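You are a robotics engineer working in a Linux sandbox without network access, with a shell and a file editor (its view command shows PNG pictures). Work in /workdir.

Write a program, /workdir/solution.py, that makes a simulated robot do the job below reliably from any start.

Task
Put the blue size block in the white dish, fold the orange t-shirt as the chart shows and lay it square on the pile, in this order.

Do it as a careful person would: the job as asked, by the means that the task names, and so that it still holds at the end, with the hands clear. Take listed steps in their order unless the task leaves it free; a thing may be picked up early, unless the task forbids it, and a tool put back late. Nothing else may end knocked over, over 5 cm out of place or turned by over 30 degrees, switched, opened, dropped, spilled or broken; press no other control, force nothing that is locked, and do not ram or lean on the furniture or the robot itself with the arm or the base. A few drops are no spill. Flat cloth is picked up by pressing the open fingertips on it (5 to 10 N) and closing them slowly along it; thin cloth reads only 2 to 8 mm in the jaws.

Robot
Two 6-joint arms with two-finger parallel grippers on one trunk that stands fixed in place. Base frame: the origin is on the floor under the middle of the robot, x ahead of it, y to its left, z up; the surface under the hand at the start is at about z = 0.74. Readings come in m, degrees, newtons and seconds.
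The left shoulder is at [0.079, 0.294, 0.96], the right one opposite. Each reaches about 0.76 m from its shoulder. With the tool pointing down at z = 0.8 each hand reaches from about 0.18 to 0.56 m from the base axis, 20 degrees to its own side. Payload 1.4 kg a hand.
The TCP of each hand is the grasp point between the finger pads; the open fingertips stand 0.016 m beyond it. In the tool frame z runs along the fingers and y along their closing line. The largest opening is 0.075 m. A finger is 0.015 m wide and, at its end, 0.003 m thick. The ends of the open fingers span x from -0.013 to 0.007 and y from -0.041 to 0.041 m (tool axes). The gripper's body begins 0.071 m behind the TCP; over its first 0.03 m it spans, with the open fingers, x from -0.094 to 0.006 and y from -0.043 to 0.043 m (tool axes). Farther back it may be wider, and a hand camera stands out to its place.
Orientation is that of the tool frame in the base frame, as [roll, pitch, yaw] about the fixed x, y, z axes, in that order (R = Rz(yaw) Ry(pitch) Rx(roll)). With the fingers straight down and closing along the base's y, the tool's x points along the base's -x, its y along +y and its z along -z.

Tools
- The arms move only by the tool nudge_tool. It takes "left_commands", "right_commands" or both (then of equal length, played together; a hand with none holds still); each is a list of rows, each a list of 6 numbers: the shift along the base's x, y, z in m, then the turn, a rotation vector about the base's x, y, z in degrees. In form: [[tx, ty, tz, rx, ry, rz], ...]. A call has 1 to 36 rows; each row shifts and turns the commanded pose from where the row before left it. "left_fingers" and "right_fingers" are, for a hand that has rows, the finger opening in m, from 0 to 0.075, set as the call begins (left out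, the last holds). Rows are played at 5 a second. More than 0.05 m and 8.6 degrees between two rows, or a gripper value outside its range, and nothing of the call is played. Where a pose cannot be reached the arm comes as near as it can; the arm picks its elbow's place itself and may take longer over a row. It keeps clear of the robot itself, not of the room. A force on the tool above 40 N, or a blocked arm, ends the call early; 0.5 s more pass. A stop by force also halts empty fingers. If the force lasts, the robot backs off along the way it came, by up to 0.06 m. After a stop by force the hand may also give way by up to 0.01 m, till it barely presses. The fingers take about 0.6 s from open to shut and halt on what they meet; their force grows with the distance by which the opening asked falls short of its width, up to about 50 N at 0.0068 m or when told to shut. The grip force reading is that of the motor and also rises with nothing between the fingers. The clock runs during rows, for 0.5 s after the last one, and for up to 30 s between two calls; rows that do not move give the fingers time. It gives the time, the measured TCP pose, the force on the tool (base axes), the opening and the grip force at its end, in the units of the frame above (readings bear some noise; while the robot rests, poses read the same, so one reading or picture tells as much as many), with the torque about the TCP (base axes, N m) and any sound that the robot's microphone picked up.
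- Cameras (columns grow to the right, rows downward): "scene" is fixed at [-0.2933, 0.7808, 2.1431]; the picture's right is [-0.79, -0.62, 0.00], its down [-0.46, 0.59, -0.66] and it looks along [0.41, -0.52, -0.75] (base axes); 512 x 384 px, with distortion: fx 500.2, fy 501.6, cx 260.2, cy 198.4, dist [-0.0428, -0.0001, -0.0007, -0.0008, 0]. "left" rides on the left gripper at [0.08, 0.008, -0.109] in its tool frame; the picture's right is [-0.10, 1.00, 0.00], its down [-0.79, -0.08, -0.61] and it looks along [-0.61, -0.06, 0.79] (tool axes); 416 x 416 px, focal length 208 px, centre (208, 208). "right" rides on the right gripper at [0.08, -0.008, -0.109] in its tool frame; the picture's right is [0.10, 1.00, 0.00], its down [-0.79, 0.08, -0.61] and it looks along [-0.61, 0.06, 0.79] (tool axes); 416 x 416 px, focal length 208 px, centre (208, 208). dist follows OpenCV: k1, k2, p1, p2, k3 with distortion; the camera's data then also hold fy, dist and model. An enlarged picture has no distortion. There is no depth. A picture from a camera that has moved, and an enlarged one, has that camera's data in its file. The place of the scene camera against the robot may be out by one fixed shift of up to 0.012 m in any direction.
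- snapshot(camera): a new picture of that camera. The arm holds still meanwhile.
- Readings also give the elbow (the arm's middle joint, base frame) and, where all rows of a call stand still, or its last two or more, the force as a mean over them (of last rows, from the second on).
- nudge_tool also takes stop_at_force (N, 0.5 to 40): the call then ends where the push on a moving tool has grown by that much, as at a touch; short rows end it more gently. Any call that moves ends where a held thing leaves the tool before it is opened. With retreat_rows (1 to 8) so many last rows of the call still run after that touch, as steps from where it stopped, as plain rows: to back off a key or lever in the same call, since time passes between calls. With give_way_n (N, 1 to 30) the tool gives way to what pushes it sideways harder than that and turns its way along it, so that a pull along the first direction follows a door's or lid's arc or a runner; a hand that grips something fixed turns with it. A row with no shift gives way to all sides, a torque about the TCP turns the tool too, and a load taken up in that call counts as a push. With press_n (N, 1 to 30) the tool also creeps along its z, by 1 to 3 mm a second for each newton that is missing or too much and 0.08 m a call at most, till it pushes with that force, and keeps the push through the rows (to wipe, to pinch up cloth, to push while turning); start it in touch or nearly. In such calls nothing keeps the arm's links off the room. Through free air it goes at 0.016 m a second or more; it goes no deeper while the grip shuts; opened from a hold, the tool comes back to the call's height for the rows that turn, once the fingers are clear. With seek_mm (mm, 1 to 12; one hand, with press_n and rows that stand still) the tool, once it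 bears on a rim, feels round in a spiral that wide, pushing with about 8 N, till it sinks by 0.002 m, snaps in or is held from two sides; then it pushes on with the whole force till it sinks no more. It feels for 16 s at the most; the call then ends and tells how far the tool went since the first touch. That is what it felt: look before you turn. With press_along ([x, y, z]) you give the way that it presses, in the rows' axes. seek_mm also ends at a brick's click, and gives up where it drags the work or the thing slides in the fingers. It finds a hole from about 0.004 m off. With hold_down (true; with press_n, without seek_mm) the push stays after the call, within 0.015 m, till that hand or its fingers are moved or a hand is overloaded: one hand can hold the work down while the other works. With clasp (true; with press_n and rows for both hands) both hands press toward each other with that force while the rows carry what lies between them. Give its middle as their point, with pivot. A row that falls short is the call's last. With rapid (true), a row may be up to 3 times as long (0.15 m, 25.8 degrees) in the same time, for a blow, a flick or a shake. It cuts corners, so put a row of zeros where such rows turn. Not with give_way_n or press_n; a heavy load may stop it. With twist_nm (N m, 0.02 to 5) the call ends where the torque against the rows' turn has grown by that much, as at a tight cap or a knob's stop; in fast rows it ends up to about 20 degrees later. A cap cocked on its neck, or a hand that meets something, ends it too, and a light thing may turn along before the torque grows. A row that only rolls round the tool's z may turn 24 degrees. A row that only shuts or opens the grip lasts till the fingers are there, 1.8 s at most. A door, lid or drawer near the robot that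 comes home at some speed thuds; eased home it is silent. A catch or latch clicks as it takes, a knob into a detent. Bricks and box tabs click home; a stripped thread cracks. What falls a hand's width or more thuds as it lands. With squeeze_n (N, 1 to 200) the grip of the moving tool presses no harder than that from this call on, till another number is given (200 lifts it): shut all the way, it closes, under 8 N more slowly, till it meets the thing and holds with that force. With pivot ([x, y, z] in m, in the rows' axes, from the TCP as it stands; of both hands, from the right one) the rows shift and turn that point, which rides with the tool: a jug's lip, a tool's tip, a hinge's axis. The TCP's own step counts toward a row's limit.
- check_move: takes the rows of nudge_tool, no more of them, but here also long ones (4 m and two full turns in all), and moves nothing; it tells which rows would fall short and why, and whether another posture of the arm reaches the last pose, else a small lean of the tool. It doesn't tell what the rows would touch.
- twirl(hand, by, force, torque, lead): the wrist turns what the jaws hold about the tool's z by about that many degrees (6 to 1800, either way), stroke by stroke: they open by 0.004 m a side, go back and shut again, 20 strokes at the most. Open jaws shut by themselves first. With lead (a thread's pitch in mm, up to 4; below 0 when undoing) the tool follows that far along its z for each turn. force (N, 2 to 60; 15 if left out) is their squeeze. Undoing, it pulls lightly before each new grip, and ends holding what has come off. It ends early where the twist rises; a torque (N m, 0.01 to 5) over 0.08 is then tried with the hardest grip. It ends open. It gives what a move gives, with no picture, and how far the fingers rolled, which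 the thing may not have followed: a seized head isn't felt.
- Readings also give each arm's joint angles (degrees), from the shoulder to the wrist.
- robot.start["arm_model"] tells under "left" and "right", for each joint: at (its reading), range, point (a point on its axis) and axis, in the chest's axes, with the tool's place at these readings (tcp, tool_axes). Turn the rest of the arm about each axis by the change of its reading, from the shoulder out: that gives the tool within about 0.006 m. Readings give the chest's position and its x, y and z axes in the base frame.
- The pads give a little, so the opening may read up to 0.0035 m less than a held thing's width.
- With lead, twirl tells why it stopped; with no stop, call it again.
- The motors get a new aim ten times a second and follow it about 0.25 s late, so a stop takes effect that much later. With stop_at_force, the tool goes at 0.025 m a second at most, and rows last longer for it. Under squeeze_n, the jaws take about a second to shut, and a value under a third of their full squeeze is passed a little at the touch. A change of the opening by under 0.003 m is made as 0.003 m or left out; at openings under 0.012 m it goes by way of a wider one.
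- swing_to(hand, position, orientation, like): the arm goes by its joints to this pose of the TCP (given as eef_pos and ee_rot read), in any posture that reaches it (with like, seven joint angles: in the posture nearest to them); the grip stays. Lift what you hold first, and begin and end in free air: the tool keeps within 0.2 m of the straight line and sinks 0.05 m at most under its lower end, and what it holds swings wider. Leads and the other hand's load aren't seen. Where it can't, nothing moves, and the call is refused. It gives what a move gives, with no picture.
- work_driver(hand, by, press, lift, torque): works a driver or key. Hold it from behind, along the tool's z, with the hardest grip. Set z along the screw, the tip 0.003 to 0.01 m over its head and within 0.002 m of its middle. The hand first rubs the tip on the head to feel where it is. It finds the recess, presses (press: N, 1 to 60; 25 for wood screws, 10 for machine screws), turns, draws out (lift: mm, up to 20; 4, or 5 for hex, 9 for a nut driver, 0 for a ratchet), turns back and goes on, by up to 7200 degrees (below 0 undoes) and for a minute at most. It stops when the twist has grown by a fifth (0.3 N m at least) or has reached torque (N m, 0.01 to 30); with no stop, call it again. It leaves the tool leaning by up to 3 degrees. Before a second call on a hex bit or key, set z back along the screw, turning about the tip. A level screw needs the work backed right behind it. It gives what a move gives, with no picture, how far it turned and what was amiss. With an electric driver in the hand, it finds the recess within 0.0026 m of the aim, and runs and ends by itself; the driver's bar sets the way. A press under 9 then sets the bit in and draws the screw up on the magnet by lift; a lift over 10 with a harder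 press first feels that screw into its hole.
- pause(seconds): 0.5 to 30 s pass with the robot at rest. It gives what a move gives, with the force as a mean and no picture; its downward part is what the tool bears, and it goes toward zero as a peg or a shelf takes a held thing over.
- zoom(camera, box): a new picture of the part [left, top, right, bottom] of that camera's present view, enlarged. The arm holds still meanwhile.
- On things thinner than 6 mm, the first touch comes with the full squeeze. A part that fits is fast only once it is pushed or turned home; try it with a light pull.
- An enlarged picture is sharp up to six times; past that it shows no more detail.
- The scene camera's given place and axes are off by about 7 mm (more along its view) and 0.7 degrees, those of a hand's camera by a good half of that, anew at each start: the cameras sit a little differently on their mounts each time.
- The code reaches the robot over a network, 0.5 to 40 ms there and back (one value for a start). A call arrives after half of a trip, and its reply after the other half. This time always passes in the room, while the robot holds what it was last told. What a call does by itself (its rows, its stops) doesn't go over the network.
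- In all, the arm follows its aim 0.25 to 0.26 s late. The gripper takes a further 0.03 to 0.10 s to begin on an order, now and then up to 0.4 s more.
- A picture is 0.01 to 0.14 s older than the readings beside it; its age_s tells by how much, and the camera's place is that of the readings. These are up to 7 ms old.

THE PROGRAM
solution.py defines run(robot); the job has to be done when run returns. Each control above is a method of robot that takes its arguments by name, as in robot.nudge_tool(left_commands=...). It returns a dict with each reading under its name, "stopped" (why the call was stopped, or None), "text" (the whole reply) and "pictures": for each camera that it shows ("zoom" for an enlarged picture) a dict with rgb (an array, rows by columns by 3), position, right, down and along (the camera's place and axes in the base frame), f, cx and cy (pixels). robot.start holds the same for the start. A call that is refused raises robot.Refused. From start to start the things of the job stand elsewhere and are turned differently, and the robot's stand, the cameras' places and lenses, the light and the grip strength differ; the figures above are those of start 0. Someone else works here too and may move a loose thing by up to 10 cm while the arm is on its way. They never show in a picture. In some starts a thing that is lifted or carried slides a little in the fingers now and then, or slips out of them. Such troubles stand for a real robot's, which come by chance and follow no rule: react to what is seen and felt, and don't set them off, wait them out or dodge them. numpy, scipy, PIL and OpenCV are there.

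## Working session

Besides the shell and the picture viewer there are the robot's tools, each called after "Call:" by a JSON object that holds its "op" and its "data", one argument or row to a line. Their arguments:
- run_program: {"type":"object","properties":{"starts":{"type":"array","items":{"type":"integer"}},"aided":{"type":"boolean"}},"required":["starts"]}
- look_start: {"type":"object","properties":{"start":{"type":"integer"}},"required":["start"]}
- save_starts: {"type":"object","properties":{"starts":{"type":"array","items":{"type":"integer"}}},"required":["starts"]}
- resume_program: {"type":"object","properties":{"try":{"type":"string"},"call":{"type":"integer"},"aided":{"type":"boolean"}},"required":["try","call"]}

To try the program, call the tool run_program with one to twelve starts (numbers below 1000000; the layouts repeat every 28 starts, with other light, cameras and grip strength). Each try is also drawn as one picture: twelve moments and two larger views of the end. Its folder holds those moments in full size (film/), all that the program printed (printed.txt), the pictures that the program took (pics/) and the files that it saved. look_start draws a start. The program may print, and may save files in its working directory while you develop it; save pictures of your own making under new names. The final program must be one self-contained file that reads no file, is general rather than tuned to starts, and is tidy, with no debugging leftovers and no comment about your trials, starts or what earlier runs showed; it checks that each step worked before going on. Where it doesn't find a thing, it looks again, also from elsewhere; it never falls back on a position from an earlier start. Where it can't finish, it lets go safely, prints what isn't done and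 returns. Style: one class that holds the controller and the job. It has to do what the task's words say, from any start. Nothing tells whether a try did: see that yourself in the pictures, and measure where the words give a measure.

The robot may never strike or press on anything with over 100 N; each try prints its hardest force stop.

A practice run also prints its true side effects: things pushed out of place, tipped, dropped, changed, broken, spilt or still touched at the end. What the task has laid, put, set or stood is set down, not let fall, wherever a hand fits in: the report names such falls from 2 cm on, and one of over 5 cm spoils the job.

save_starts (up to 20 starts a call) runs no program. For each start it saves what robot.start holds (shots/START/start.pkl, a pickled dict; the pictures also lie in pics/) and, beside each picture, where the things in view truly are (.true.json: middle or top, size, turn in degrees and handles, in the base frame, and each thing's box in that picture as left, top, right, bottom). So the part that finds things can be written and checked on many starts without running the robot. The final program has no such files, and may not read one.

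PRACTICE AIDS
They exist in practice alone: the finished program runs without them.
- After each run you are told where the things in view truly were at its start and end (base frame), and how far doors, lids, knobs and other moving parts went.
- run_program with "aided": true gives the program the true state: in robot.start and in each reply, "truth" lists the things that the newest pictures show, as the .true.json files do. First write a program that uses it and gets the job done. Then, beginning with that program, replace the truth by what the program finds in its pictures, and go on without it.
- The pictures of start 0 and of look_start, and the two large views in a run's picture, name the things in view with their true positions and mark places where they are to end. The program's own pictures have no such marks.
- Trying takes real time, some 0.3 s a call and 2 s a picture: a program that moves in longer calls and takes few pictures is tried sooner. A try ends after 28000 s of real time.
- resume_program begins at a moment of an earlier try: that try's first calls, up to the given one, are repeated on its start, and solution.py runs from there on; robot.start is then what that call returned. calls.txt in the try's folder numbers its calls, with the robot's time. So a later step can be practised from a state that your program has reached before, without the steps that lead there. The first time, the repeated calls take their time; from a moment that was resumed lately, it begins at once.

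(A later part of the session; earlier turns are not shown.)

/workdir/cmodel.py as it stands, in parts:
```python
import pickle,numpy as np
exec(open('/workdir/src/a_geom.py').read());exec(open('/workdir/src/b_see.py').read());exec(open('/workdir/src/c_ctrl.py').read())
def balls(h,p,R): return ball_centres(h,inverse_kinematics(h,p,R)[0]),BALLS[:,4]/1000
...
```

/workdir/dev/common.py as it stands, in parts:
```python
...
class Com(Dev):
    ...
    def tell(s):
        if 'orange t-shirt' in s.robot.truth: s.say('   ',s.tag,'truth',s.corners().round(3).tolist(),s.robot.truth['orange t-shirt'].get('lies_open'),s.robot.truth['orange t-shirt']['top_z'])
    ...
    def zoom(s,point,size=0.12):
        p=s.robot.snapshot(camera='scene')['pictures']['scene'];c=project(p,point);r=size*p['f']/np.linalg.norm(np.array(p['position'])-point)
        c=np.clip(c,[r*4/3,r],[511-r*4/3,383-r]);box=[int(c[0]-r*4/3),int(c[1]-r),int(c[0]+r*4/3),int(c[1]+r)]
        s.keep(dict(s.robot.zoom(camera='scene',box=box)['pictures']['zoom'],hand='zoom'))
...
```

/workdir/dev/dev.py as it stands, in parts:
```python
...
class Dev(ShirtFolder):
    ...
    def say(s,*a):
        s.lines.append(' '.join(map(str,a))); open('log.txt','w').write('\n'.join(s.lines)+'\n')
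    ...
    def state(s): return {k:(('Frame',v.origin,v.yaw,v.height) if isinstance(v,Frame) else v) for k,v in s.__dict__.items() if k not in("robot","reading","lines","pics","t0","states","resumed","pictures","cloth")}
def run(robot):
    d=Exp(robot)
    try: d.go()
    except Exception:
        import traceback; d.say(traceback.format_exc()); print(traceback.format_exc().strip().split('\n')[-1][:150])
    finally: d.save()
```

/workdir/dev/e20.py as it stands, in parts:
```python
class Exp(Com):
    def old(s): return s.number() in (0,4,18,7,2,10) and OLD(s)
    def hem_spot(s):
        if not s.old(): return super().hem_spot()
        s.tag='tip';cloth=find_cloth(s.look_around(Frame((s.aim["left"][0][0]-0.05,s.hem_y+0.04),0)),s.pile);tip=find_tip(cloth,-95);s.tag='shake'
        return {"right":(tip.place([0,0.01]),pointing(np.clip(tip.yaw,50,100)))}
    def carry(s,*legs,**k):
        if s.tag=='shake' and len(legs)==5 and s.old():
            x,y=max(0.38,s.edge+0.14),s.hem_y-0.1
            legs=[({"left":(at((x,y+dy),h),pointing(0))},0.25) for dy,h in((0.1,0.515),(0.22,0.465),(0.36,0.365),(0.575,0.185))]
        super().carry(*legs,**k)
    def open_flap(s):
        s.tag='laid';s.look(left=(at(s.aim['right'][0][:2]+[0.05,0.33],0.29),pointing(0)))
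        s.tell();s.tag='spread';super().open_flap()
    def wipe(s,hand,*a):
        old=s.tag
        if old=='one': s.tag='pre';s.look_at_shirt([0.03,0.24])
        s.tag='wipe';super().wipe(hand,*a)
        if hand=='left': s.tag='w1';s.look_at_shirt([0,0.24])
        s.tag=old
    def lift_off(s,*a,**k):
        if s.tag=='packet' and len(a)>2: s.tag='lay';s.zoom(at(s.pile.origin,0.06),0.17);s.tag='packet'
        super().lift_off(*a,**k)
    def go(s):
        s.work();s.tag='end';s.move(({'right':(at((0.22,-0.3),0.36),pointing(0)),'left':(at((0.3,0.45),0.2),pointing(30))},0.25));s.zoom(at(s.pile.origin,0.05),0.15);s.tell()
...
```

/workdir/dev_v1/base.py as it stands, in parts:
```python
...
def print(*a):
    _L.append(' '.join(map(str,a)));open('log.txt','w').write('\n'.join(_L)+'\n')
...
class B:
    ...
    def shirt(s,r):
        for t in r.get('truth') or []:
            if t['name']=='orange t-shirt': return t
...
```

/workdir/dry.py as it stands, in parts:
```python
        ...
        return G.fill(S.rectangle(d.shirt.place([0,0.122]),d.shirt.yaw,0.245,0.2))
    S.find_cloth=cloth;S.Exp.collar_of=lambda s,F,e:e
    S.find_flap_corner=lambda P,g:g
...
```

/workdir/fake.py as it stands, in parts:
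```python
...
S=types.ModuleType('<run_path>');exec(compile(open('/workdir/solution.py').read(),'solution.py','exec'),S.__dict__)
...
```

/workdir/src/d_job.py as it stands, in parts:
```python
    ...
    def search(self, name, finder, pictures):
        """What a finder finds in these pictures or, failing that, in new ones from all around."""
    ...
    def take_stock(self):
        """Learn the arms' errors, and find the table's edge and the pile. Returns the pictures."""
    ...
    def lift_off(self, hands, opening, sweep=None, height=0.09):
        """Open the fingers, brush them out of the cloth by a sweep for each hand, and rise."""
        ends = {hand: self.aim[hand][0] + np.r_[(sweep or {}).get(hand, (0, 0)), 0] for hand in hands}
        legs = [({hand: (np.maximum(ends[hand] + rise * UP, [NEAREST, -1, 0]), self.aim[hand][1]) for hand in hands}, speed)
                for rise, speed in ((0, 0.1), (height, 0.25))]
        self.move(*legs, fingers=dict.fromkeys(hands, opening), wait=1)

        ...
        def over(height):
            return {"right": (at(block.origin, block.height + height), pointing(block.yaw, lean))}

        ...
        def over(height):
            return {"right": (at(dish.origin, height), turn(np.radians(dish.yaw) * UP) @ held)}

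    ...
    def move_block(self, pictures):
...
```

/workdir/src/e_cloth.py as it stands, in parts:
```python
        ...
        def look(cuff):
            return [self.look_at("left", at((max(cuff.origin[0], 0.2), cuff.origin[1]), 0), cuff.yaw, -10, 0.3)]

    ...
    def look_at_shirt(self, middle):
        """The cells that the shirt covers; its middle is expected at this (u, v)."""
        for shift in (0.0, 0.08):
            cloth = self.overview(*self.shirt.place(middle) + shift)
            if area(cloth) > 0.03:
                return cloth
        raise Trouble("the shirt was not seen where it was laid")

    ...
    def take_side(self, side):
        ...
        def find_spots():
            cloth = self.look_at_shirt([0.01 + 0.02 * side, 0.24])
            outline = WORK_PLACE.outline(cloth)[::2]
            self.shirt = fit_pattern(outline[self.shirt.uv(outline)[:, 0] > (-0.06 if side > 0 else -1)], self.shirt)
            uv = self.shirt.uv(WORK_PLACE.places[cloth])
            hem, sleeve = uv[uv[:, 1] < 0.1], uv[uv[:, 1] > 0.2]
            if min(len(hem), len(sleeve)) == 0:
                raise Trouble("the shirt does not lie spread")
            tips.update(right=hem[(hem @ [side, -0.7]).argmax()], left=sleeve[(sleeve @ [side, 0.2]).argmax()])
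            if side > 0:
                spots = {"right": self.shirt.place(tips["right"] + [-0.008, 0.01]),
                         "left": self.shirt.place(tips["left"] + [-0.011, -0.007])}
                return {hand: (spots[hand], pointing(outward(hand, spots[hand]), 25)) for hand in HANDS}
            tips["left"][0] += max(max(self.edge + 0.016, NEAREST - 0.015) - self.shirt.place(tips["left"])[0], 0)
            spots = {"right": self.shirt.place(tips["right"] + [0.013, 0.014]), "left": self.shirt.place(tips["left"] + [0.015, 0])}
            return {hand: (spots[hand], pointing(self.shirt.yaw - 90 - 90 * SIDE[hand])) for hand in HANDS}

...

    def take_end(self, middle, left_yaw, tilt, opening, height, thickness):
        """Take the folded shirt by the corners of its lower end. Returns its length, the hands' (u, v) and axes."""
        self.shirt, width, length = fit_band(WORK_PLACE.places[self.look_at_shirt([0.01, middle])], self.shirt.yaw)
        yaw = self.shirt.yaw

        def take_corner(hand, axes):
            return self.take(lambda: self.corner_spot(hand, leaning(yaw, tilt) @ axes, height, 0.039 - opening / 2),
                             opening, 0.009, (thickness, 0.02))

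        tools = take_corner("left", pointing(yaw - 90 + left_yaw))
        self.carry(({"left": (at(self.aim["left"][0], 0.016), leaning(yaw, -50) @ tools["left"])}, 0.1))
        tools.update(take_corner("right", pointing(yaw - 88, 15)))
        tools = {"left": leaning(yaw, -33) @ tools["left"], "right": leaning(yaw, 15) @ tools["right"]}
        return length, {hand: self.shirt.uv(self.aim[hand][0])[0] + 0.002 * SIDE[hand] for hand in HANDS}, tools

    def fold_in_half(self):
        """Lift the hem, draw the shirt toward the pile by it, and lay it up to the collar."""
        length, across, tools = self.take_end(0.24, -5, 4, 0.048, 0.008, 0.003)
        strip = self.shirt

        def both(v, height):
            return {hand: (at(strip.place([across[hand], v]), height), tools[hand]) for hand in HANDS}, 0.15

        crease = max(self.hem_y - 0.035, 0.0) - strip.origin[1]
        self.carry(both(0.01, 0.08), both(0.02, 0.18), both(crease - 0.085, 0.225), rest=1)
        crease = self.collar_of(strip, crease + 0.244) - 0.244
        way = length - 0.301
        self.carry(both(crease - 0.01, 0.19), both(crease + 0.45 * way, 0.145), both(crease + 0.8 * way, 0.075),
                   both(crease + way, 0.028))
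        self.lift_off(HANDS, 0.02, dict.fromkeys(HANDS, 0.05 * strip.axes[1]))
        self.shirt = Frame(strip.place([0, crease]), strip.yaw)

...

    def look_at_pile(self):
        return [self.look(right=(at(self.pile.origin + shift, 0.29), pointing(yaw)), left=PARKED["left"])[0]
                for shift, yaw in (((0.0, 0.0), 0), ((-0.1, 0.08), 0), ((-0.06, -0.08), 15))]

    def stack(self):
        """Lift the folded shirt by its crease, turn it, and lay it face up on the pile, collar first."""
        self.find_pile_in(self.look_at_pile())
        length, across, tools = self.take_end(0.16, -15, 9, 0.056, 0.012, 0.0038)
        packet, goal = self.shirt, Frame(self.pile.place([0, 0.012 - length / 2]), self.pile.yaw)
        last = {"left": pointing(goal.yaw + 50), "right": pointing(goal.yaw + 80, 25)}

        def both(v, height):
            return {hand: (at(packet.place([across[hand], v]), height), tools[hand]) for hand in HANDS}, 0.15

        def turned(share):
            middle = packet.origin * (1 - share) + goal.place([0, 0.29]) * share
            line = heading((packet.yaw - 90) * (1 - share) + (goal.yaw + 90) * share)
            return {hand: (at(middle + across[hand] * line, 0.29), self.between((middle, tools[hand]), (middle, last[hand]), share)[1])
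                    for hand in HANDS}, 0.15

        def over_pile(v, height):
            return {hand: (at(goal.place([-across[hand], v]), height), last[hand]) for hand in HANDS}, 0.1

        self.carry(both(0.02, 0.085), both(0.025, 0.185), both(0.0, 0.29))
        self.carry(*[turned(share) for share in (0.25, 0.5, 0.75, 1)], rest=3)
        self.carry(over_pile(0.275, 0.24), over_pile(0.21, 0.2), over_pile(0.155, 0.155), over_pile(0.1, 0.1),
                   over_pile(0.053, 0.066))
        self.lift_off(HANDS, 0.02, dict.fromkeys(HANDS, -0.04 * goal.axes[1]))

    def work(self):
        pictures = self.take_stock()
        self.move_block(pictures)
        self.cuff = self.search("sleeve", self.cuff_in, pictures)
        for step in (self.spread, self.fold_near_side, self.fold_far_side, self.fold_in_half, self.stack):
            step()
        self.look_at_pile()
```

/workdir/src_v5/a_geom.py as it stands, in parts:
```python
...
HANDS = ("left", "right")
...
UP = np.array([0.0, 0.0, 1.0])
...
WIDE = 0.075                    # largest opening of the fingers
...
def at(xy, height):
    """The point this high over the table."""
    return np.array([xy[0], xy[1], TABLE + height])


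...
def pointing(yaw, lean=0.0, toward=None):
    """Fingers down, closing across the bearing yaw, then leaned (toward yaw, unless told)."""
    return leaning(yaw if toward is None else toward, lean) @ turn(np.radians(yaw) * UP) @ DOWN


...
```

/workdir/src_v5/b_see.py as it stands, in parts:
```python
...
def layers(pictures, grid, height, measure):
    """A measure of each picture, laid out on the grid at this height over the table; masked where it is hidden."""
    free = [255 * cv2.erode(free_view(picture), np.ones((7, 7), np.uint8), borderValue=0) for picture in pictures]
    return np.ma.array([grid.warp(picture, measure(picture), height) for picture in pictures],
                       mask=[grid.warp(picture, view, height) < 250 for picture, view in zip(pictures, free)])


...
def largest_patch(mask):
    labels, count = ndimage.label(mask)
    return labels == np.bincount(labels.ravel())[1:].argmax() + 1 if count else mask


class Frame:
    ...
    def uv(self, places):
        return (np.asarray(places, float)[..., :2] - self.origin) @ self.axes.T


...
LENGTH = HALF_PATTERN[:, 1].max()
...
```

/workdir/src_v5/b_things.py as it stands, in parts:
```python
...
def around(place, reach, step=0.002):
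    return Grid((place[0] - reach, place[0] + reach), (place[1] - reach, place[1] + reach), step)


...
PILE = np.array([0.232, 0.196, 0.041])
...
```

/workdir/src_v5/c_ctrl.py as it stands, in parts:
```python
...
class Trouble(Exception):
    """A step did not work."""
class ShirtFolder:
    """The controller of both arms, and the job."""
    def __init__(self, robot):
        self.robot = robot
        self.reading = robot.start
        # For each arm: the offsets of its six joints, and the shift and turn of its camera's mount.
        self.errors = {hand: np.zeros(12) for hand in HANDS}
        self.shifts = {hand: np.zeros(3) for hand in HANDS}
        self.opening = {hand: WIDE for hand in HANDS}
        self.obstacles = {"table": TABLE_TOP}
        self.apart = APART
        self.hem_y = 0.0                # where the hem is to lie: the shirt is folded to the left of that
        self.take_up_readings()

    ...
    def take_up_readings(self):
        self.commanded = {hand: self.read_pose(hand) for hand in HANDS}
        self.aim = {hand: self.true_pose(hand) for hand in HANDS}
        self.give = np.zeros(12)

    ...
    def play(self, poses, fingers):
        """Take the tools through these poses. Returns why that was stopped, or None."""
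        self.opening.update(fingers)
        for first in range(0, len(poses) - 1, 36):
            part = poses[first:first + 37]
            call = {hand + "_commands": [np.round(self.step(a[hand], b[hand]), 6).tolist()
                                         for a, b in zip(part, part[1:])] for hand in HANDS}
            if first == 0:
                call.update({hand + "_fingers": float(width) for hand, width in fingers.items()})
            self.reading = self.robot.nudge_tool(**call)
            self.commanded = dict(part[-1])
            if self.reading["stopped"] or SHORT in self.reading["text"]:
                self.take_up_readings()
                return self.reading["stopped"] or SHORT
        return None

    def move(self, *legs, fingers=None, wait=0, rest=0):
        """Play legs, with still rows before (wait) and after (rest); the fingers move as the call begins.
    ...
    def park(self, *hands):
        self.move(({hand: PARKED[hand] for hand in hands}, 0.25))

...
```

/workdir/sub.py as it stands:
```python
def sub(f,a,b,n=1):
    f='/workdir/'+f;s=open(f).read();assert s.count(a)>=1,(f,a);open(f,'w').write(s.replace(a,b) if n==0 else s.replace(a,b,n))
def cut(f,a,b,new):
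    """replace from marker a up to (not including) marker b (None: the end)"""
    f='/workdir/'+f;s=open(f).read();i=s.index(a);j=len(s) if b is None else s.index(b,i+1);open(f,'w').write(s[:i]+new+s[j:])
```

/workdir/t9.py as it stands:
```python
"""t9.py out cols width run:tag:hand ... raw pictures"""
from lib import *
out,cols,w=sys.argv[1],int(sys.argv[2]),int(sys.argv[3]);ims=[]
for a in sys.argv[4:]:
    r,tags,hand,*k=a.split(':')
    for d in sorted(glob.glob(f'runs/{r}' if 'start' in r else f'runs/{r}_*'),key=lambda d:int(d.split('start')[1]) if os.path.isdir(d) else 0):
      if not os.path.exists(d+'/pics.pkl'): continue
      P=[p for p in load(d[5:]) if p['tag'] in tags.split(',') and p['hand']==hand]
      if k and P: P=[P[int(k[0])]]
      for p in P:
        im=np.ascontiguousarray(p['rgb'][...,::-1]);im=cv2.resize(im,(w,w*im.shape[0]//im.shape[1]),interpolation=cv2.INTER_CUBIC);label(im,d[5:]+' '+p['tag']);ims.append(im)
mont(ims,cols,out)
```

View /workdir/v/c.png

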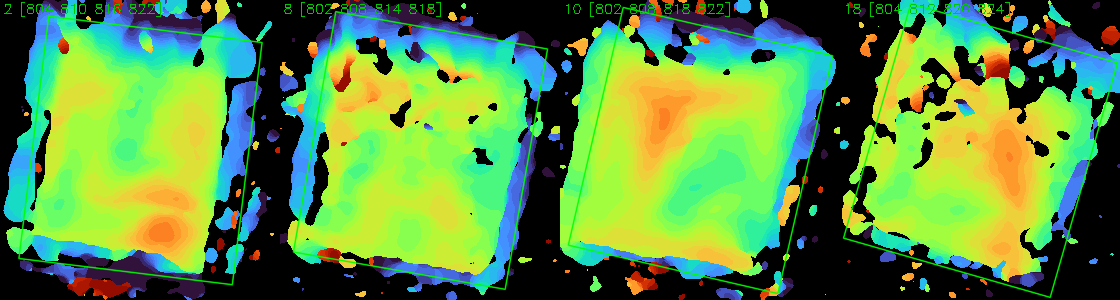

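```bash
cd /workdir && cat > ed.py <<'EOF'
from sub import *
f='src/c_ctrl.py'
sub(f,'''        self.obstacles = {"table"''','''        self.taken = {}                 # where each hand last shut
        self.obstacles = {"table"''')
sub(f,'''        self.opening.update(fingers)
''','''        self.opening.update(fingers)
        self.taken.update({hand: self.aim[hand] for hand in fingers if fingers[hand] == 0})
''')
f='src/e_cloth.py'
cut(f,'    def look_at_pile(self','    def stack','''    def look_at_pile(self):
        self.park("left")
        return [self.look(right=(at(self.pile.origin + shift, 0.29), pointing(yaw)))[0]
                for shift, yaw in (((0.0, 0.0), 0), ((-0.1, 0.08), 0), ((-0.06, -0.08), 15))]

''')
sub(f,'''            if min(len(hem), len(sleeve)) == 0:
                raise Trouble("the shirt does not lie spread")
''','''            if min(len(hem), len(sleeve)) == 0 or side > 0 and uv[:, 0].min() < -0.18:
                raise Trouble("the shirt does not lie ready for folding its side in")
''')
sub(f,'def take_end(self, middle, left_yaw','def take_end(self, expected, left_yaw')
sub(f,'''self.look_at_shirt([0.01, middle])], self.shirt.yaw)
''','''self.look_at_shirt([0.01, 0.08 + expected / 3])], self.shirt.yaw)
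        if abs(length - expected) > 0.06 or abs(width - PILE[1]) > 0.06:
            raise Trouble(f"the shirt measures {width:.2f} by {length:.2f} m after folding")
''')
sub(f,'self.take_end(0.24, -5','self.take_end(LENGTH, -5')
sub(f,'self.take_end(0.16, -15','self.take_end(LENGTH / 2, -15')
cut(f,'    def work(self',None,'''    def check_pile(self):
        """The shirt must show its print on top of the pile, and not hang over."""
        grid = around(self.pile.origin, 0.2)
        orange = largest_patch(layers(self.look_at_pile(), grid, 0.05, orangeness).min(0).filled(0) > 0.5)
        beyond = (np.abs(self.pile.uv(grid.places)) - PILE[1::-1] / 2).max(-1)
        if beyond[orange].max(initial=0) > 0.025 or not 0.5 < orange[beyond < -0.03].mean() < 0.97:
            raise Trouble("the shirt does not lie square and face up on the pile")

    # ------------------------------------------------------------ the whole job

    def let_go(self):
        """Set what is held down where it was taken, and take the hands away."""
        self.take_up_readings()
        held = {hand: self.taken[hand] for hand in HANDS if self.opening[hand] == 0}
        for rise, speed in ((0.07, 0.2), (0.008, 0.06)):
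            self.move(({hand: (place + rise * UP, axes) for hand, (place, axes) in held.items()}, speed))
        self.lift_off(HANDS, WIDE)
        self.park(*HANDS)

    def work(self):
        undone = ["put the block in the dish", "fold the shirt", "lay it on the pile"]
        try:
            pictures = self.take_stock()
            self.move_block(pictures)
            undone.pop(0)
            self.cuff = self.search("sleeve", self.cuff_in, pictures)
            for step in (self.spread, self.fold_near_side, self.fold_far_side, self.fold_in_half):
                step()
            undone.pop(0)
            self.stack()
            self.check_pile()
        except (Trouble, self.robot.Refused) as trouble:
            print(f"Not done: {', '.join(undone)} ({trouble}).")
            self.let_go()
''')
open('/workdir/src/z_run.py','w').write('''

def run(robot):
    ShirtFolder(robot).work()
''')
open('/workdir/dev/e21.py','w').write('''
class Exp(Com):
    def open_flap(s):
        s.tag='laid';s.look(left=(at(s.aim['right'][0][:2]+[0.05,0.33],0.29),pointing(0)))
        s.tell();s.tag='spread';super().open_flap()
    def wipe(s,*a):
        old=s.tag;s.tag='wipe';super().wipe(*a);s.tag=old
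    def let_go(s):
        import traceback;s.say('TROUBLE',traceback.format_exc().strip().split('\\n')[-1]);s.tag='letgo';super().let_go()
    def go(s):
        s.work();s.tag='end';s.move(({'right':(at((0.22,-0.36),0.2),pointing(-30)),'left':(at((0.3,0.45),0.2),pointing(30))},0.25));s.zoom(at(s.pile.origin,0.05),0.15);s.tell()
''')
sub('dry.py',"S.Exp.collar_of=","S.Exp.check_pile=lambda s:s.look_at_pile();S.Exp.collar_of=")
EOF
python3 ed.py && ls src && ./mk.sh e21 && python3 dry.py 7 18 5
```

```text
a_geom.py
b_see.py
b_things.py
c_ctrl.py
d_job.py
e_cloth.py
z_run.py
7 8 246 edge 0.17 hem 0.0
#32 t71.6 lay_out | l [0.299 0.64  1.14 ]  y23 l32 t15 | r [0.28  0.095 1.14 ]  y57 l40 t-4  CL n35 176/128/2
18 10 249 edge 0.27 hem 0.132
#27 t56.7 shake | l [0.41  0.692 0.925]  y-2 l12 t13 | r [ 0.25  -0.28   0.985]  y30 l-0 t0  CL n24 295/125/5
5 8 244 edge 0.157 hem 0.022
```

Call:
{"op": "run_program", "data": {
  "starts": [11,12,13,14,15,16,17,19,29,31,60,35],
  "aided": true
}}

```text
start 11: the program ran to its end; ended at 360 s after 208 calls; force stops 0; side effects: none; picture: runs/031_start11/film.png
truly, at the start (base frame, m): blue size block middle [0.346, -0.208, 0.791], turned -54.0 degrees; white dish top [0.608, -0.232, 0.744], turned -96.0 degrees; orange t-shirt middle [0.44, 0.139, 0.762], its own corners (two of the hem, then the upper outer ends) [[0.396, 0.122, 0.746], [0.412, 0.134, 0.741], [0.503, 0.09, 0.741], [0.318, 0.224, 0.743]], the middle of its top edge [0.496, 0.209, 0.742], 21% lying open; folded orange t-shirt middle [0.378, -0.193, 0.771], turned -59.0 degrees; folded orange t-shirt middle [0.383, -0.184, 0.75], turned -61.0 degrees
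truly, at the end (base frame, m): blue size block middle [0.607, -0.224, 0.754], turned -96.0 degrees; white dish top [0.608, -0.232, 0.744], turned -96.0 degrees; orange t-shirt middle [0.37, -0.197, 0.797], its own corners (two of the hem, then the upper outer ends) [[0.43, -0.111, 0.792], [0.454, -0.163, 0.792], [0.361, -0.17, 0.795], [0.422, -0.139, 0.795]], the middle of its top edge [0.491, -0.142, 0.776], 27% lying open; folded orange t-shirt middle [0.378, -0.193, 0.771], turned -59.0 degrees; folded orange t-shirt middle [0.383, -0.184, 0.75], turned -61.0 degrees

start 12: the program ran to its end; ended at 328 s after 183 calls; force stops 0; side effects: none; picture: runs/031_start12/film.png
truly, at the start (base frame, m): blue size block middle [0.275, -0.171, 0.791], turned -87.0 degrees; white dish top [0.532, -0.239, 0.744], turned -92.0 degrees; orange t-shirt middle [0.327, 0.162, 0.762], its own corners (two of the hem, then the upper outer ends) [[0.28, 0.156, 0.746], [0.298, 0.164, 0.741], [0.376, 0.099, 0.741], [0.228, 0.273, 0.743]], the middle of its top edge [0.397, 0.217, 0.742], 21% lying open; folded orange t-shirt middle [0.31, -0.176, 0.771], turned -92.0 degrees; folded orange t-shirt middle [0.319, -0.175, 0.75], turned -95.0 degrees; white dish middle [0.532, -0.239, 0.751], turned -92.0 degrees; folding chart middle [0.727, -0.112, 0.873], turned -96.0 degrees
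truly, at the end (base frame, m): blue size block middle [0.527, -0.237, 0.754], turned -94.0 degrees; white dish top [0.532, -0.239, 0.744], turned -92.0 degrees; orange t-shirt middle [0.305, -0.17, 0.796], its own corners (two of the hem, then the upper outer ends) [[0.388, -0.133, 0.797], [0.394, -0.205, 0.785], [0.357, -0.173, 0.788], [0.366, -0.134, 0.79]], the middle of its top edge [0.437, -0.164, 0.769], 29% lying open; folded orange t-shirt middle [0.308, -0.176, 0.771], turned -93.0 degrees; folded orange t-shirt middle [0.318, -0.175, 0.75], turned -95.0 degrees; white dish middle [0.532, -0.239, 0.751], turned -92.0 degrees

start 13: the program ran to its end; ended at 322 s after 186 calls; force stops 0; side effects: none; picture: runs/031_start13/film.png
truly, at the start (base frame, m): blue size block middle [0.273, -0.178, 0.791], turned -76.0 degrees; white dish top [0.546, -0.32, 0.744], turned -111.0 degrees; orange t-shirt middle [0.404, 0.058, 0.762], its own corners (two of the hem, then the upper outer ends) [[0.357, 0.066, 0.746], [0.377, 0.069, 0.741], [0.431, -0.017, 0.741], [0.345, 0.194, 0.743]], the middle of its top edge [0.488, 0.088, 0.742], 21% lying open; folded orange t-shirt middle [0.308, -0.176, 0.771], turned -80.0 degrees; folded orange t-shirt middle [0.319, -0.164, 0.75], turned -83.0 degrees; white dish middle [0.546, -0.32, 0.751], turned -111.0 degrees
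truly, at the end (base frame, m): blue size block middle [0.543, -0.316, 0.754], turned -113.0 degrees; white dish top [0.546, -0.32, 0.744], turned -111.0 degrees; orange t-shirt middle [0.305, -0.182, 0.795], its own corners (two of the hem, then the upper outer ends) [[0.383, -0.111, 0.791], [0.436, -0.225, 0.792], [0.336, -0.144, 0.814], [0.359, -0.15, 0.793]], the middle of its top edge [0.436, -0.183, 0.781], 30% lying open; folded orange t-shirt middle [0.308, -0.176, 0.771], turned -80.0 degrees; folded orange t-shirt middle [0.319, -0.164, 0.75], turned -83.0 degrees; white dish middle [0.546, -0.32, 0.751], turned -111.0 degrees

start 14: the program ran to its end; ended at 309 s after 172 calls; force stops 0; side effects: none; picture: runs/031_start14/film.png
truly, at the start (base frame, m): blue size block middle [0.316, -0.182, 0.791], turned -73.0 degrees; white dish top [0.6, -0.139, 0.744], turned -77.0 degrees; orange t-shirt middle [0.345, 0.167, 0.762], its own corners (two of the hem, then the upper outer ends) [[0.3, 0.18, 0.746], [0.319, 0.181, 0.741], [0.363, 0.089, 0.741], [0.301, 0.309, 0.743]], the middle of its top edge [0.432, 0.187, 0.742], 21% lying open; folded orange t-shirt middle [0.351, -0.178, 0.771], turned -77.0 degrees; folded orange t-shirt middle [0.361, -0.165, 0.75], turned -80.0 degrees; white dish middle [0.6, -0.139, 0.751], turned -77.0 degrees
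truly, at the end (base frame, m): blue size block middle [0.597, -0.135, 0.754], turned -78.0 degrees; white dish top [0.6, -0.139, 0.744], turned -77.0 degrees; orange t-shirt middle [0.347, -0.174, 0.795], its own corners (two of the hem, then the upper outer ends) [[0.418, -0.082, 0.786], [0.435, -0.201, 0.786], [0.382, -0.151, 0.802], [0.403, -0.109, 0.791]], the middle of its top edge [0.48, -0.154, 0.767], 31% lying open; folded orange t-shirt middle [0.351, -0.178, 0.771], turned -77.0 degrees; folded orange t-shirt middle [0.361, -0.165, 0.75], turned -80.0 degrees

start 15: the program ran to its end; ended at 335 s after 194 calls; force stops 0; side effects: none; picture: runs/031_start15/film.png
truly, at the start (base frame, m): blue size block middle [0.344, -0.218, 0.791], turned -73.0 degrees; white dish top [0.6, -0.28, 0.744], turned -90.0 degrees; orange t-shirt middle [0.347, 0.112, 0.762], its own corners (two of the hem, then the upper outer ends) [[0.3, 0.11, 0.746], [0.318, 0.116, 0.741], [0.389, 0.044, 0.741], [0.26, 0.232, 0.744]], the middle of its top edge [0.423, 0.159, 0.742], 21% lying open; folded orange t-shirt middle [0.378, -0.214, 0.771], turned -77.0 degrees; folded orange t-shirt middle [0.389, -0.201, 0.75], turned -80.0 degrees; white dish middle [0.6, -0.28, 0.751], turned -90.0 degrees
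truly, at the end (base frame, m): blue size block middle [0.601, -0.274, 0.754], turned -87.0 degrees; white dish top [0.6, -0.28, 0.744], turned -90.0 degrees; orange t-shirt middle [0.375, -0.211, 0.797], its own corners (two of the hem, then the upper outer ends) [[0.455, -0.153, 0.788], [0.475, -0.213, 0.786], [0.398, -0.173, 0.801], [0.434, -0.213, 0.808]], the middle of its top edge [0.505, -0.189, 0.77], 28% lying open; folded orange t-shirt middle [0.378, -0.214, 0.771], turned -77.0 degrees; folded orange t-shirt middle [0.389, -0.201, 0.75], turned -80.0 degrees; white dish middle [0.6, -0.28, 0.751], turned -90.0 degrees

start 16: the program ran to its end; ended at 326 s after 180 calls; force stops 0; side effects: none; picture: runs/031_start16/film.png
truly, at the start (base frame, m): blue size block middle [0.326, -0.186, 0.791], turned -78.0 degrees; white dish top [0.584, -0.154, 0.744], turned -94.0 degrees; orange t-shirt middle [0.436, 0.191, 0.762], its own corners (two of the hem, then the upper outer ends) [[0.39, 0.204, 0.746], [0.41, 0.205, 0.741], [0.455, 0.113, 0.741], [0.391, 0.332, 0.744]], the middle of its top edge [0.523, 0.212, 0.742], 21% lying open; folded orange t-shirt middle [0.361, -0.184, 0.771], turned -82.0 degrees; folded orange t-shirt middle [0.373, -0.174, 0.75], turned -85.0 degrees; white dish middle [0.584, -0.154, 0.751], turned -94.0 degrees
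truly, at the end (base frame, m): blue size block middle [0.584, -0.147, 0.754], turned -94.0 degrees; white dish top [0.584, -0.154, 0.744], turned -94.0 degrees; orange t-shirt middle [0.35, -0.182, 0.797], its own corners (two of the hem, then the upper outer ends) [[0.446, -0.129, 0.786], [0.441, -0.185, 0.791], [0.386, -0.14, 0.806], [0.401, -0.173, 0.794]], the middle of its top edge [0.481, -0.165, 0.781], 28% lying open; folded orange t-shirt middle [0.361, -0.184, 0.771], turned -82.0 degrees; folded orange t-shirt middle [0.373, -0.174, 0.75], turned -85.0 degrees; yellow cloth middle [0.427, 0.669, 0.757], its own corners [[0.507, 0.747, 0.743], [0.491, 0.706, 0.743], [0.336, 0.613, 0.743], [0.352, 0.752, 0.743]], 35% lying open; orange dusting brush middle [0.237, 0.785, 0.782], turned -90.0 degrees

start 17: the program ran to its end; ended at 378 s after 213 calls; force stops 0; side effects: none; picture: runs/031_start17/film.png
truly, at the start (base frame, m): blue size block middle [0.333, -0.216, 0.791], turned -101.0 degrees; white dish top [0.593, -0.245, 0.744], turned -91.0 degrees; orange t-shirt middle [0.348, 0.181, 0.762], its own corners (two of the hem, then the upper outer ends) [[0.301, 0.179, 0.746], [0.319, 0.186, 0.741], [0.39, 0.112, 0.741], [0.262, 0.301, 0.744]], the middle of its top edge [0.424, 0.227, 0.742], 21% lying open; folded orange t-shirt middle [0.365, -0.229, 0.771], turned -106.0 degrees; folded orange t-shirt middle [0.375, -0.23, 0.75], turned -108.0 degrees; white dish middle [0.593, -0.245, 0.751], turned -91.0 degrees
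truly, at the end (base frame, m): blue size block middle [0.596, -0.24, 0.754], turned -90.0 degrees; white dish top [0.593, -0.245, 0.744], turned -91.0 degrees; orange t-shirt middle [0.374, -0.229, 0.794], its own corners (two of the hem, then the upper outer ends) [[0.508, -0.216, 0.795], [0.483, -0.338, 0.776], [0.388, -0.236, 0.791], [0.441, -0.236, 0.788]], the middle of its top edge [0.474, -0.283, 0.797], 29% lying open; folded orange t-shirt middle [0.365, -0.229, 0.771], turned -106.0 degrees; folded orange t-shirt middle [0.375, -0.23, 0.75], turned -108.0 degrees; white dish middle [0.593, -0.245, 0.751], turned -91.0 degrees
Not done: lay it on the pile (the shirt does not lie square and face up on the pile).

start 19: the program ran to its end; ended at 313 s after 180 calls; force stops 0; side effects: none; picture: runs/031_start19/film.png
truly, at the start (base frame, m): blue size block middle [0.368, -0.236, 0.791], turned -72.0 degrees; white dish top [0.637, -0.224, 0.744], turned -103.0 degrees; orange t-shirt middle [0.492, 0.221, 0.762], its own corners (two of the hem, then the upper outer ends) [[0.445, 0.229, 0.746], [0.465, 0.232, 0.741], [0.519, 0.146, 0.741], [0.432, 0.357, 0.743]], the middle of its top edge [0.576, 0.252, 0.742], 21% lying open; folded orange t-shirt middle [0.403, -0.232, 0.771], turned -77.0 degrees; folded orange t-shirt middle [0.413, -0.219, 0.75], turned -79.0 degrees; white dish middle [0.637, -0.224, 0.751], turned -103.0 degrees
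truly, at the end (base frame, m): blue size block middle [0.638, -0.221, 0.754], turned -104.0 degrees; white dish top [0.637, -0.224, 0.744], turned -103.0 degrees; orange t-shirt middle [0.39, -0.23, 0.798], its own corners (two of the hem, then the upper outer ends) [[0.461, -0.188, 0.789], [0.485, -0.229, 0.788], [0.399, -0.197, 0.806], [0.464, -0.205, 0.801]], the middle of its top edge [0.524, -0.2, 0.776], 28% lying open; folded orange t-shirt middle [0.403, -0.232, 0.771], turned -77.0 degrees; folded orange t-shirt middle [0.413, -0.219, 0.75], turned -79.0 degrees; yellow cloth middle [0.478, 0.669, 0.757], its own corners [[0.558, 0.747, 0.743], [0.541, 0.706, 0.743], [0.386, 0.613, 0.743], [0.402, 0.752, 0.743]], 35% lying open; orange dusting brush middle [0.287, 0.785, 0.782], turned -90.0 degrees

start 29: the program ran to its end; ended at 339 s after 190 calls; force stops 0; side effects: none; picture: runs/031_start29/film.png
truly, at the start (base frame, m): blue size block middle [0.288, -0.155, 0.791], turned -68.0 degrees; white dish top [0.55, -0.18, 0.744], turned -90.0 degrees; orange t-shirt middle [0.417, 0.228, 0.762], its own corners (two of the hem, then the upper outer ends) [[0.369, 0.227, 0.746], [0.388, 0.233, 0.741], [0.457, 0.159, 0.741], [0.332, 0.35, 0.744]], the middle of its top edge [0.494, 0.273, 0.742], 21% lying open; folded orange t-shirt middle [0.322, -0.149, 0.771], turned -73.0 degrees; folded orange t-shirt middle [0.331, -0.136, 0.75], turned -76.0 degrees; white dish middle [0.55, -0.18, 0.751], turned -90.0 degrees; folding chart middle [0.718, -0.077, 0.873], turned -91.0 degrees
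truly, at the end (base frame, m): blue size block middle [0.55, -0.175, 0.754], turned -89.0 degrees; white dish top [0.55, -0.18, 0.744], turned -90.0 degrees; orange t-shirt middle [0.314, -0.15, 0.796], its own corners (two of the hem, then the upper outer ends) [[0.384, -0.071, 0.785], [0.441, -0.165, 0.786], [0.32, -0.117, 0.805], [0.361, -0.158, 0.793]], the middle of its top edge [0.433, -0.118, 0.783], 28% lying open; folded orange t-shirt middle [0.321, -0.149, 0.771], turned -73.0 degrees; folded orange t-shirt middle [0.331, -0.136, 0.75], turned -76.0 degrees; white dish middle [0.55, -0.18, 0.751], turned -90.0 degrees

start 31: the program ran to its end; ended at 325 s after 185 calls; force stops 0; side effects: none; picture: runs/031_start31/film.png
truly, at the start (base frame, m): blue size block middle [0.323, -0.114, 0.791], turned -70.0 degrees; white dish top [0.587, -0.16, 0.744], turned -79.0 degrees; orange t-shirt middle [0.353, 0.188, 0.762], its own corners (two of the hem, then the upper outer ends) [[0.307, 0.199, 0.746], [0.327, 0.201, 0.741], [0.376, 0.112, 0.741], [0.301, 0.327, 0.743]], the middle of its top edge [0.439, 0.214, 0.742], 21% lying open; folded orange t-shirt middle [0.357, -0.109, 0.771], turned -75.0 degrees; folded orange t-shirt middle [0.367, -0.096, 0.75], turned -78.0 degrees; white dish middle [0.587, -0.16, 0.751], turned -79.0 degrees
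truly, at the end (base frame, m): blue size block middle [0.586, -0.155, 0.754], turned -83.0 degrees; white dish top [0.587, -0.16, 0.744], turned -79.0 degrees; orange t-shirt middle [0.35, -0.107, 0.796], its own corners (two of the hem, then the upper outer ends) [[0.42, -0.058, 0.789], [0.457, -0.131, 0.789], [0.372, -0.076, 0.806], [0.406, -0.051, 0.795]], the middle of its top edge [0.475, -0.081, 0.779], 27% lying open; folded orange t-shirt middle [0.357, -0.109, 0.771], turned -75.0 degrees; folded orange t-shirt middle [0.367, -0.096, 0.75], turned -78.0 degrees

start 60: the program ran to its end; ended at 317 s after 179 calls; force stops 0; side effects: none; picture: runs/031_start60/film.png
truly, at the start (base frame, m): blue size block middle [0.293, -0.258, 0.791], turned -72.0 degrees; white dish top [0.56, -0.222, 0.744], turned -91.0 degrees; orange t-shirt middle [0.365, 0.081, 0.762], its own corners (two of the hem, then the upper outer ends) [[0.321, 0.098, 0.746], [0.341, 0.097, 0.741], [0.378, 0.002, 0.741], [0.332, 0.226, 0.743]], the middle of its top edge [0.454, 0.095, 0.742], 21% lying open; folded orange t-shirt middle [0.327, -0.253, 0.771], turned -77.0 degrees; folded orange t-shirt middle [0.338, -0.24, 0.75], turned -79.0 degrees; white dish middle [0.56, -0.222, 0.751], turned -91.0 degrees; folding chart middle [0.733, -0.22, 0.873], turned -93.0 degrees
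truly, at the end (base frame, m): blue size block middle [0.561, -0.223, 0.754], turned -89.0 degrees; white dish top [0.56, -0.222, 0.744], turned -91.0 degrees; orange t-shirt middle [0.32, -0.255, 0.797], its own corners (two of the hem, then the upper outer ends) [[0.399, -0.197, 0.79], [0.403, -0.241, 0.79], [0.35, -0.27, 0.794], [0.394, -0.219, 0.792]], the middle of its top edge [0.449, -0.234, 0.782], 28% lying open; folded orange t-shirt middle [0.327, -0.253, 0.771], turned -77.0 degrees; folded orange t-shirt middle [0.338, -0.24, 0.75], turned -79.0 degrees; white dish middle [0.56, -0.222, 0.751], turned -91.0 degrees

start 35: the program ran to its end; ended at 163 s after 96 calls; force stops 0; side effects: none; picture: runs/031_start35/film.png
truly, at the start (base frame, m): blue size block middle [0.348, -0.192, 0.791], turned -85.0 degrees; white dish top [0.622, -0.335, 0.744], turned -112.0 degrees; orange t-shirt middle [0.416, 0.055, 0.762], its own corners (two of the hem, then the upper outer ends) [[0.369, 0.053, 0.746], [0.387, 0.06, 0.741], [0.457, -0.014, 0.741], [0.33, 0.176, 0.744]], the middle of its top edge [0.492, 0.101, 0.742], 21% lying open; folded orange t-shirt middle [0.383, -0.195, 0.771], turned -90.0 degrees; folded orange t-shirt middle [0.392, -0.191, 0.75], turned -92.0 degrees; white dish middle [0.622, -0.335, 0.751], turned -112.0 degrees
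truly, at the end (base frame, m): blue size block middle [0.62, -0.328, 0.754], turned -112.0 degrees; orange t-shirt middle [0.514, 0.135, 0.752], its own corners (two of the hem, then the upper outer ends) [[0.584, 0.008, 0.762], [0.347, 0.024, 0.746], [0.351, 0.056, 0.741], [0.725, 0.333, 0.745]], the middle of its top edge [0.484, 0.275, 0.742], 45% lying open; folded orange t-shirt middle [0.383, -0.195, 0.771], turned -90.0 degrees; folded orange t-shirt middle [0.392, -0.191, 0.75], turned -92.0 degrees; yellow cloth middle [0.478, 0.619, 0.757], its own corners [[0.558, 0.697, 0.743], [0.541, 0.656, 0.743], [0.386, 0.563, 0.743], [0.402, 0.702, 0.743]], 35% lying open; orange dusting brush middle [0.287, 0.735, 0.782], turned -90.0 degrees
Not done: fold the shirt, lay it on the pile (the shirt does not lie spread).
```

```bash
cd /workdir && python3 m2.py 031 && python3 t9.py v/a.png 4 380 031:end:zoom && python3 st.py v/c.png $(for s in 11 12 13 14 15 16 17 19 29 31 60; do echo 031_start$s:done; done)
```

```text
start11 mid [-1, -9] N [14, 123] out [-12, -13] [-17, -19] [-20, 5] [-34, 3] top 826 len 0.252 l7/5.5 r7/6.5
start12 mid [-6, -3] N [-19, 128] out [-11, -16] [-5, -28] [4, -5] [-4, 2] top 828 len 0.258 l8/6.6 r6/8.3
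start13 mid [5, -4] N [29, 125] out [-19, -16] [0, -10] [-32, -2] [8, -12] top 826 len 0.254 l9/6.2 r7/7.6
start14 mid [-5, -3] N [6, 131] out [-7, -21] [-10, -8] [-20, 8] [-3, -12] top 818 len 0.257 l6/7.5 r7/5.9
start15 mid [-4, -2] N [4, 129] out [-12, -13] [-15, -13] [-11, 8] [-2, -11] top 822 len 0.256 l6/5.5 r5/6.5
start16 mid [-4, -11] N [-2, 121] out [-8, -14] [-14, -2] [-26, 1] [-8, -18] top 824 len 0.255 l7/7.2 r6/7.7
start17 mid [-2, 9] N [22, 120] out [-9, -26] [-13, -28] [9, 2] [-24, 19] top 818 len 0.228 l7/8.4 r6/6.4
start19 mid [-5, -12] N [-4, 125] out [-16, -7] [-14, -9] [-12, -1] [-18, -4] top 824 len 0.254 l7/6.7 r7/7.0
start29 mid [-1, -7] N [3, 116] out [-10, -12] [1, -14] [-8, -14] [-21, -5] top 820 len 0.245 l6/7.6 r7/7.6
start31 mid [-4, -6] N [3, 121] out [-10, -13] [-16, -3] [-24, 4] [-11, -8] top 822 len 0.256 l5/5.9 r9/6.3
start35 not done
start60 mid [0, -7] N [9, 123] out [-22, -13] [-25, -11] [-13, -7] [11, -24] top 825 len 0.254 l8/5.7 r7/4.8
```

View /workdir/v/a.png

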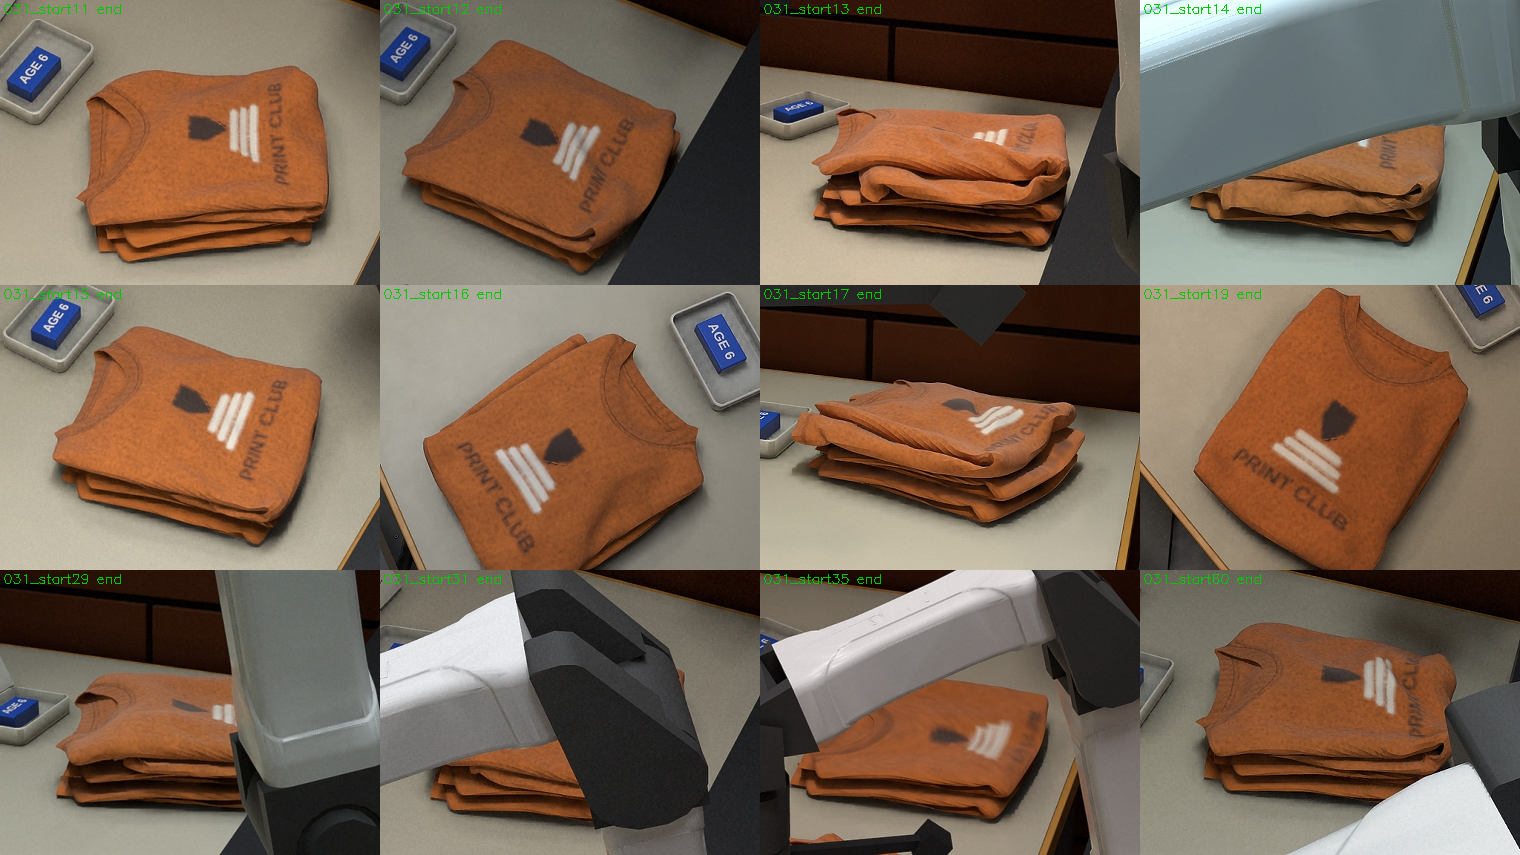

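View /workdir/v/c.png

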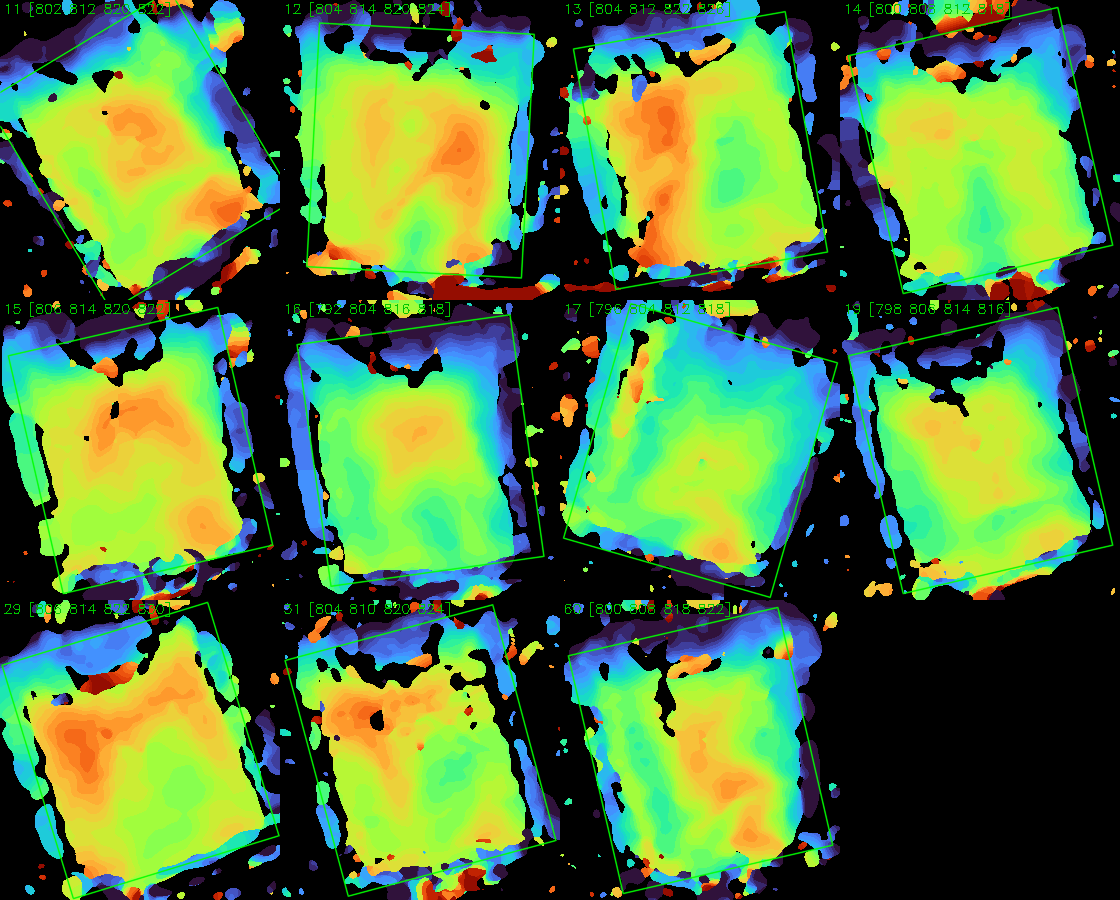

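```bash
cd /workdir && for s in 11 12 13 14 15 16 17 19 29 31 60 35; do echo -n "$s: "; grep -E "^(PINCH|AREA|COLLAR|STOP|TROUBLE)" runs/031_start$s/log.txt | sed -E 's/PINCH (\w+) \[[^]]*\]/\1/; s/ y-?[0-9]+ l-?[0-9]+ t-?[0-9]+ F[0-9]+//g; s/AREA (\w)\w* 0/A\1/; s/shake/sh/; s/strip/st/; s/packet/pk/; s/ ([lr]) / /g; s/COLLAR//; s/truth//; s/0\./\./g' | tr '\n' ',' ; echo; done; python3 t11.py v/a.png 0.0019 6 031:strip
```

```text
11: sh 3.9,sh 2.9,H1 3.5,H1 3.6,H1 2.7,As.158,As.167,Af.167,flat 2.9 4.7,Ao.128,one 4.6 2.9,As.086,st 4.2,st 6.2, [.252 .251]  .247,Ap.047,pk 5.5,pk 6.5,
12: sh 5.6,sh 2.3,H1 3.0,As.163,As.164,Af.163,flat 2.3 3.0,Ao.13,one 5.3 2.3,As.092,st 4.0,st 3.6, [.276 .272]  .27,Ap.051,pk 6.6,pk 8.3,
13: sh 3.5,sh 4.4,H1 2.3,As.163,As.171,Af.17,flat 3.7 3.0,Ao.129,one 3.9 1.8,As.093,st 5.5,st 1.8,st 3.5, [.272 .255]  .251,Ap.051,pk 6.2,pk 7.6,
14: sh 3.5,sh 3.4,H1 2.3,As.164,As.164,Af.164,flat 2.3 3.9,Ao.129,one 3.6 1.8,As.092,st 3.1,st 3.6, [.254 .253]  .255,Ap.052,pk 7.5,pk 5.9,
15: sh 3.9,sh 3.1,H1 .0,H1 3.1,As.165,As.168,Af.168,flat 2.9 3.1,Ao.13,one 3.1 2.9,As.093,st 3.1,st 5.2, [.284 .28 ]  .277,Ap.051,pk 5.5,pk 6.5,
16: sh 3.2,sh 3.0,H1 2.5,As.162,As.16,Af.16,flat 2.8 3.5,Ao.125,one 4.7 3.2,As.083,st 4.3,st 5.0, [.284 .28 ]  .273,Ap.045,pk 7.2,pk 7.7,
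17: sh 3.6,sh 4.8,H1 3.2,H1 4.4,H1 3.6,H1 2.8,As.163,As.168,Af.168,flat 2.4 3.2,Ao.129,one 4.8 3.0,As.088,st 4.0,st 2.6,st 6.0, [.294 .294]  .264,Ap.048,pk 8.4,pk 6.4,TROUBLE <run_path>.Trouble: the shirt does not lie square and face up on the pile,
19: sh 2.9,sh 3.5,H1 2.6,As.166,As.166,Af.165,flat 2.6 2.9,Ao.129,one 2.9 2.3,As.09,st 4.3,st 3.5, [.268 .268]  .267,Ap.049,pk 6.7,pk 7.0,
29: sh 3.6,sh 2.8,H1 2.4,As.172,As.17,Af.17,flat 2.6 3.0,Ao.132,one 2.2 2.2,As.095,st 3.0,st 2.8,st 2.8,st 3.8,st 4.8, [.251 .233]  .225,Ap.051,pk 7.6,pk 7.6,
31: sh 4.4,sh 2.6,H1 2.2,As.171,As.171,Af.17,flat 2.6 3.7,Ao.13,one 3.3 2.2,As.089,st 5.2,st 4.4, [.237 .24 ]  .234,Ap.048,pk 5.9,pk 6.3,
60: sh 2.8,sh 4.8,H1 2.3,As.145,As.163,Af.163,flat 3.7 2.5,Ao.126,one 3.2 2.5,As.086,st 3.5,st 3.7, [.3   .305]  .304,Ap.047,pk 5.7,pk 4.8,
35: sh 3.2,sh 5.8,H1 1.8,As.081,TROUBLE <run_path>.Trouble: the shirt does not lie spread,
```

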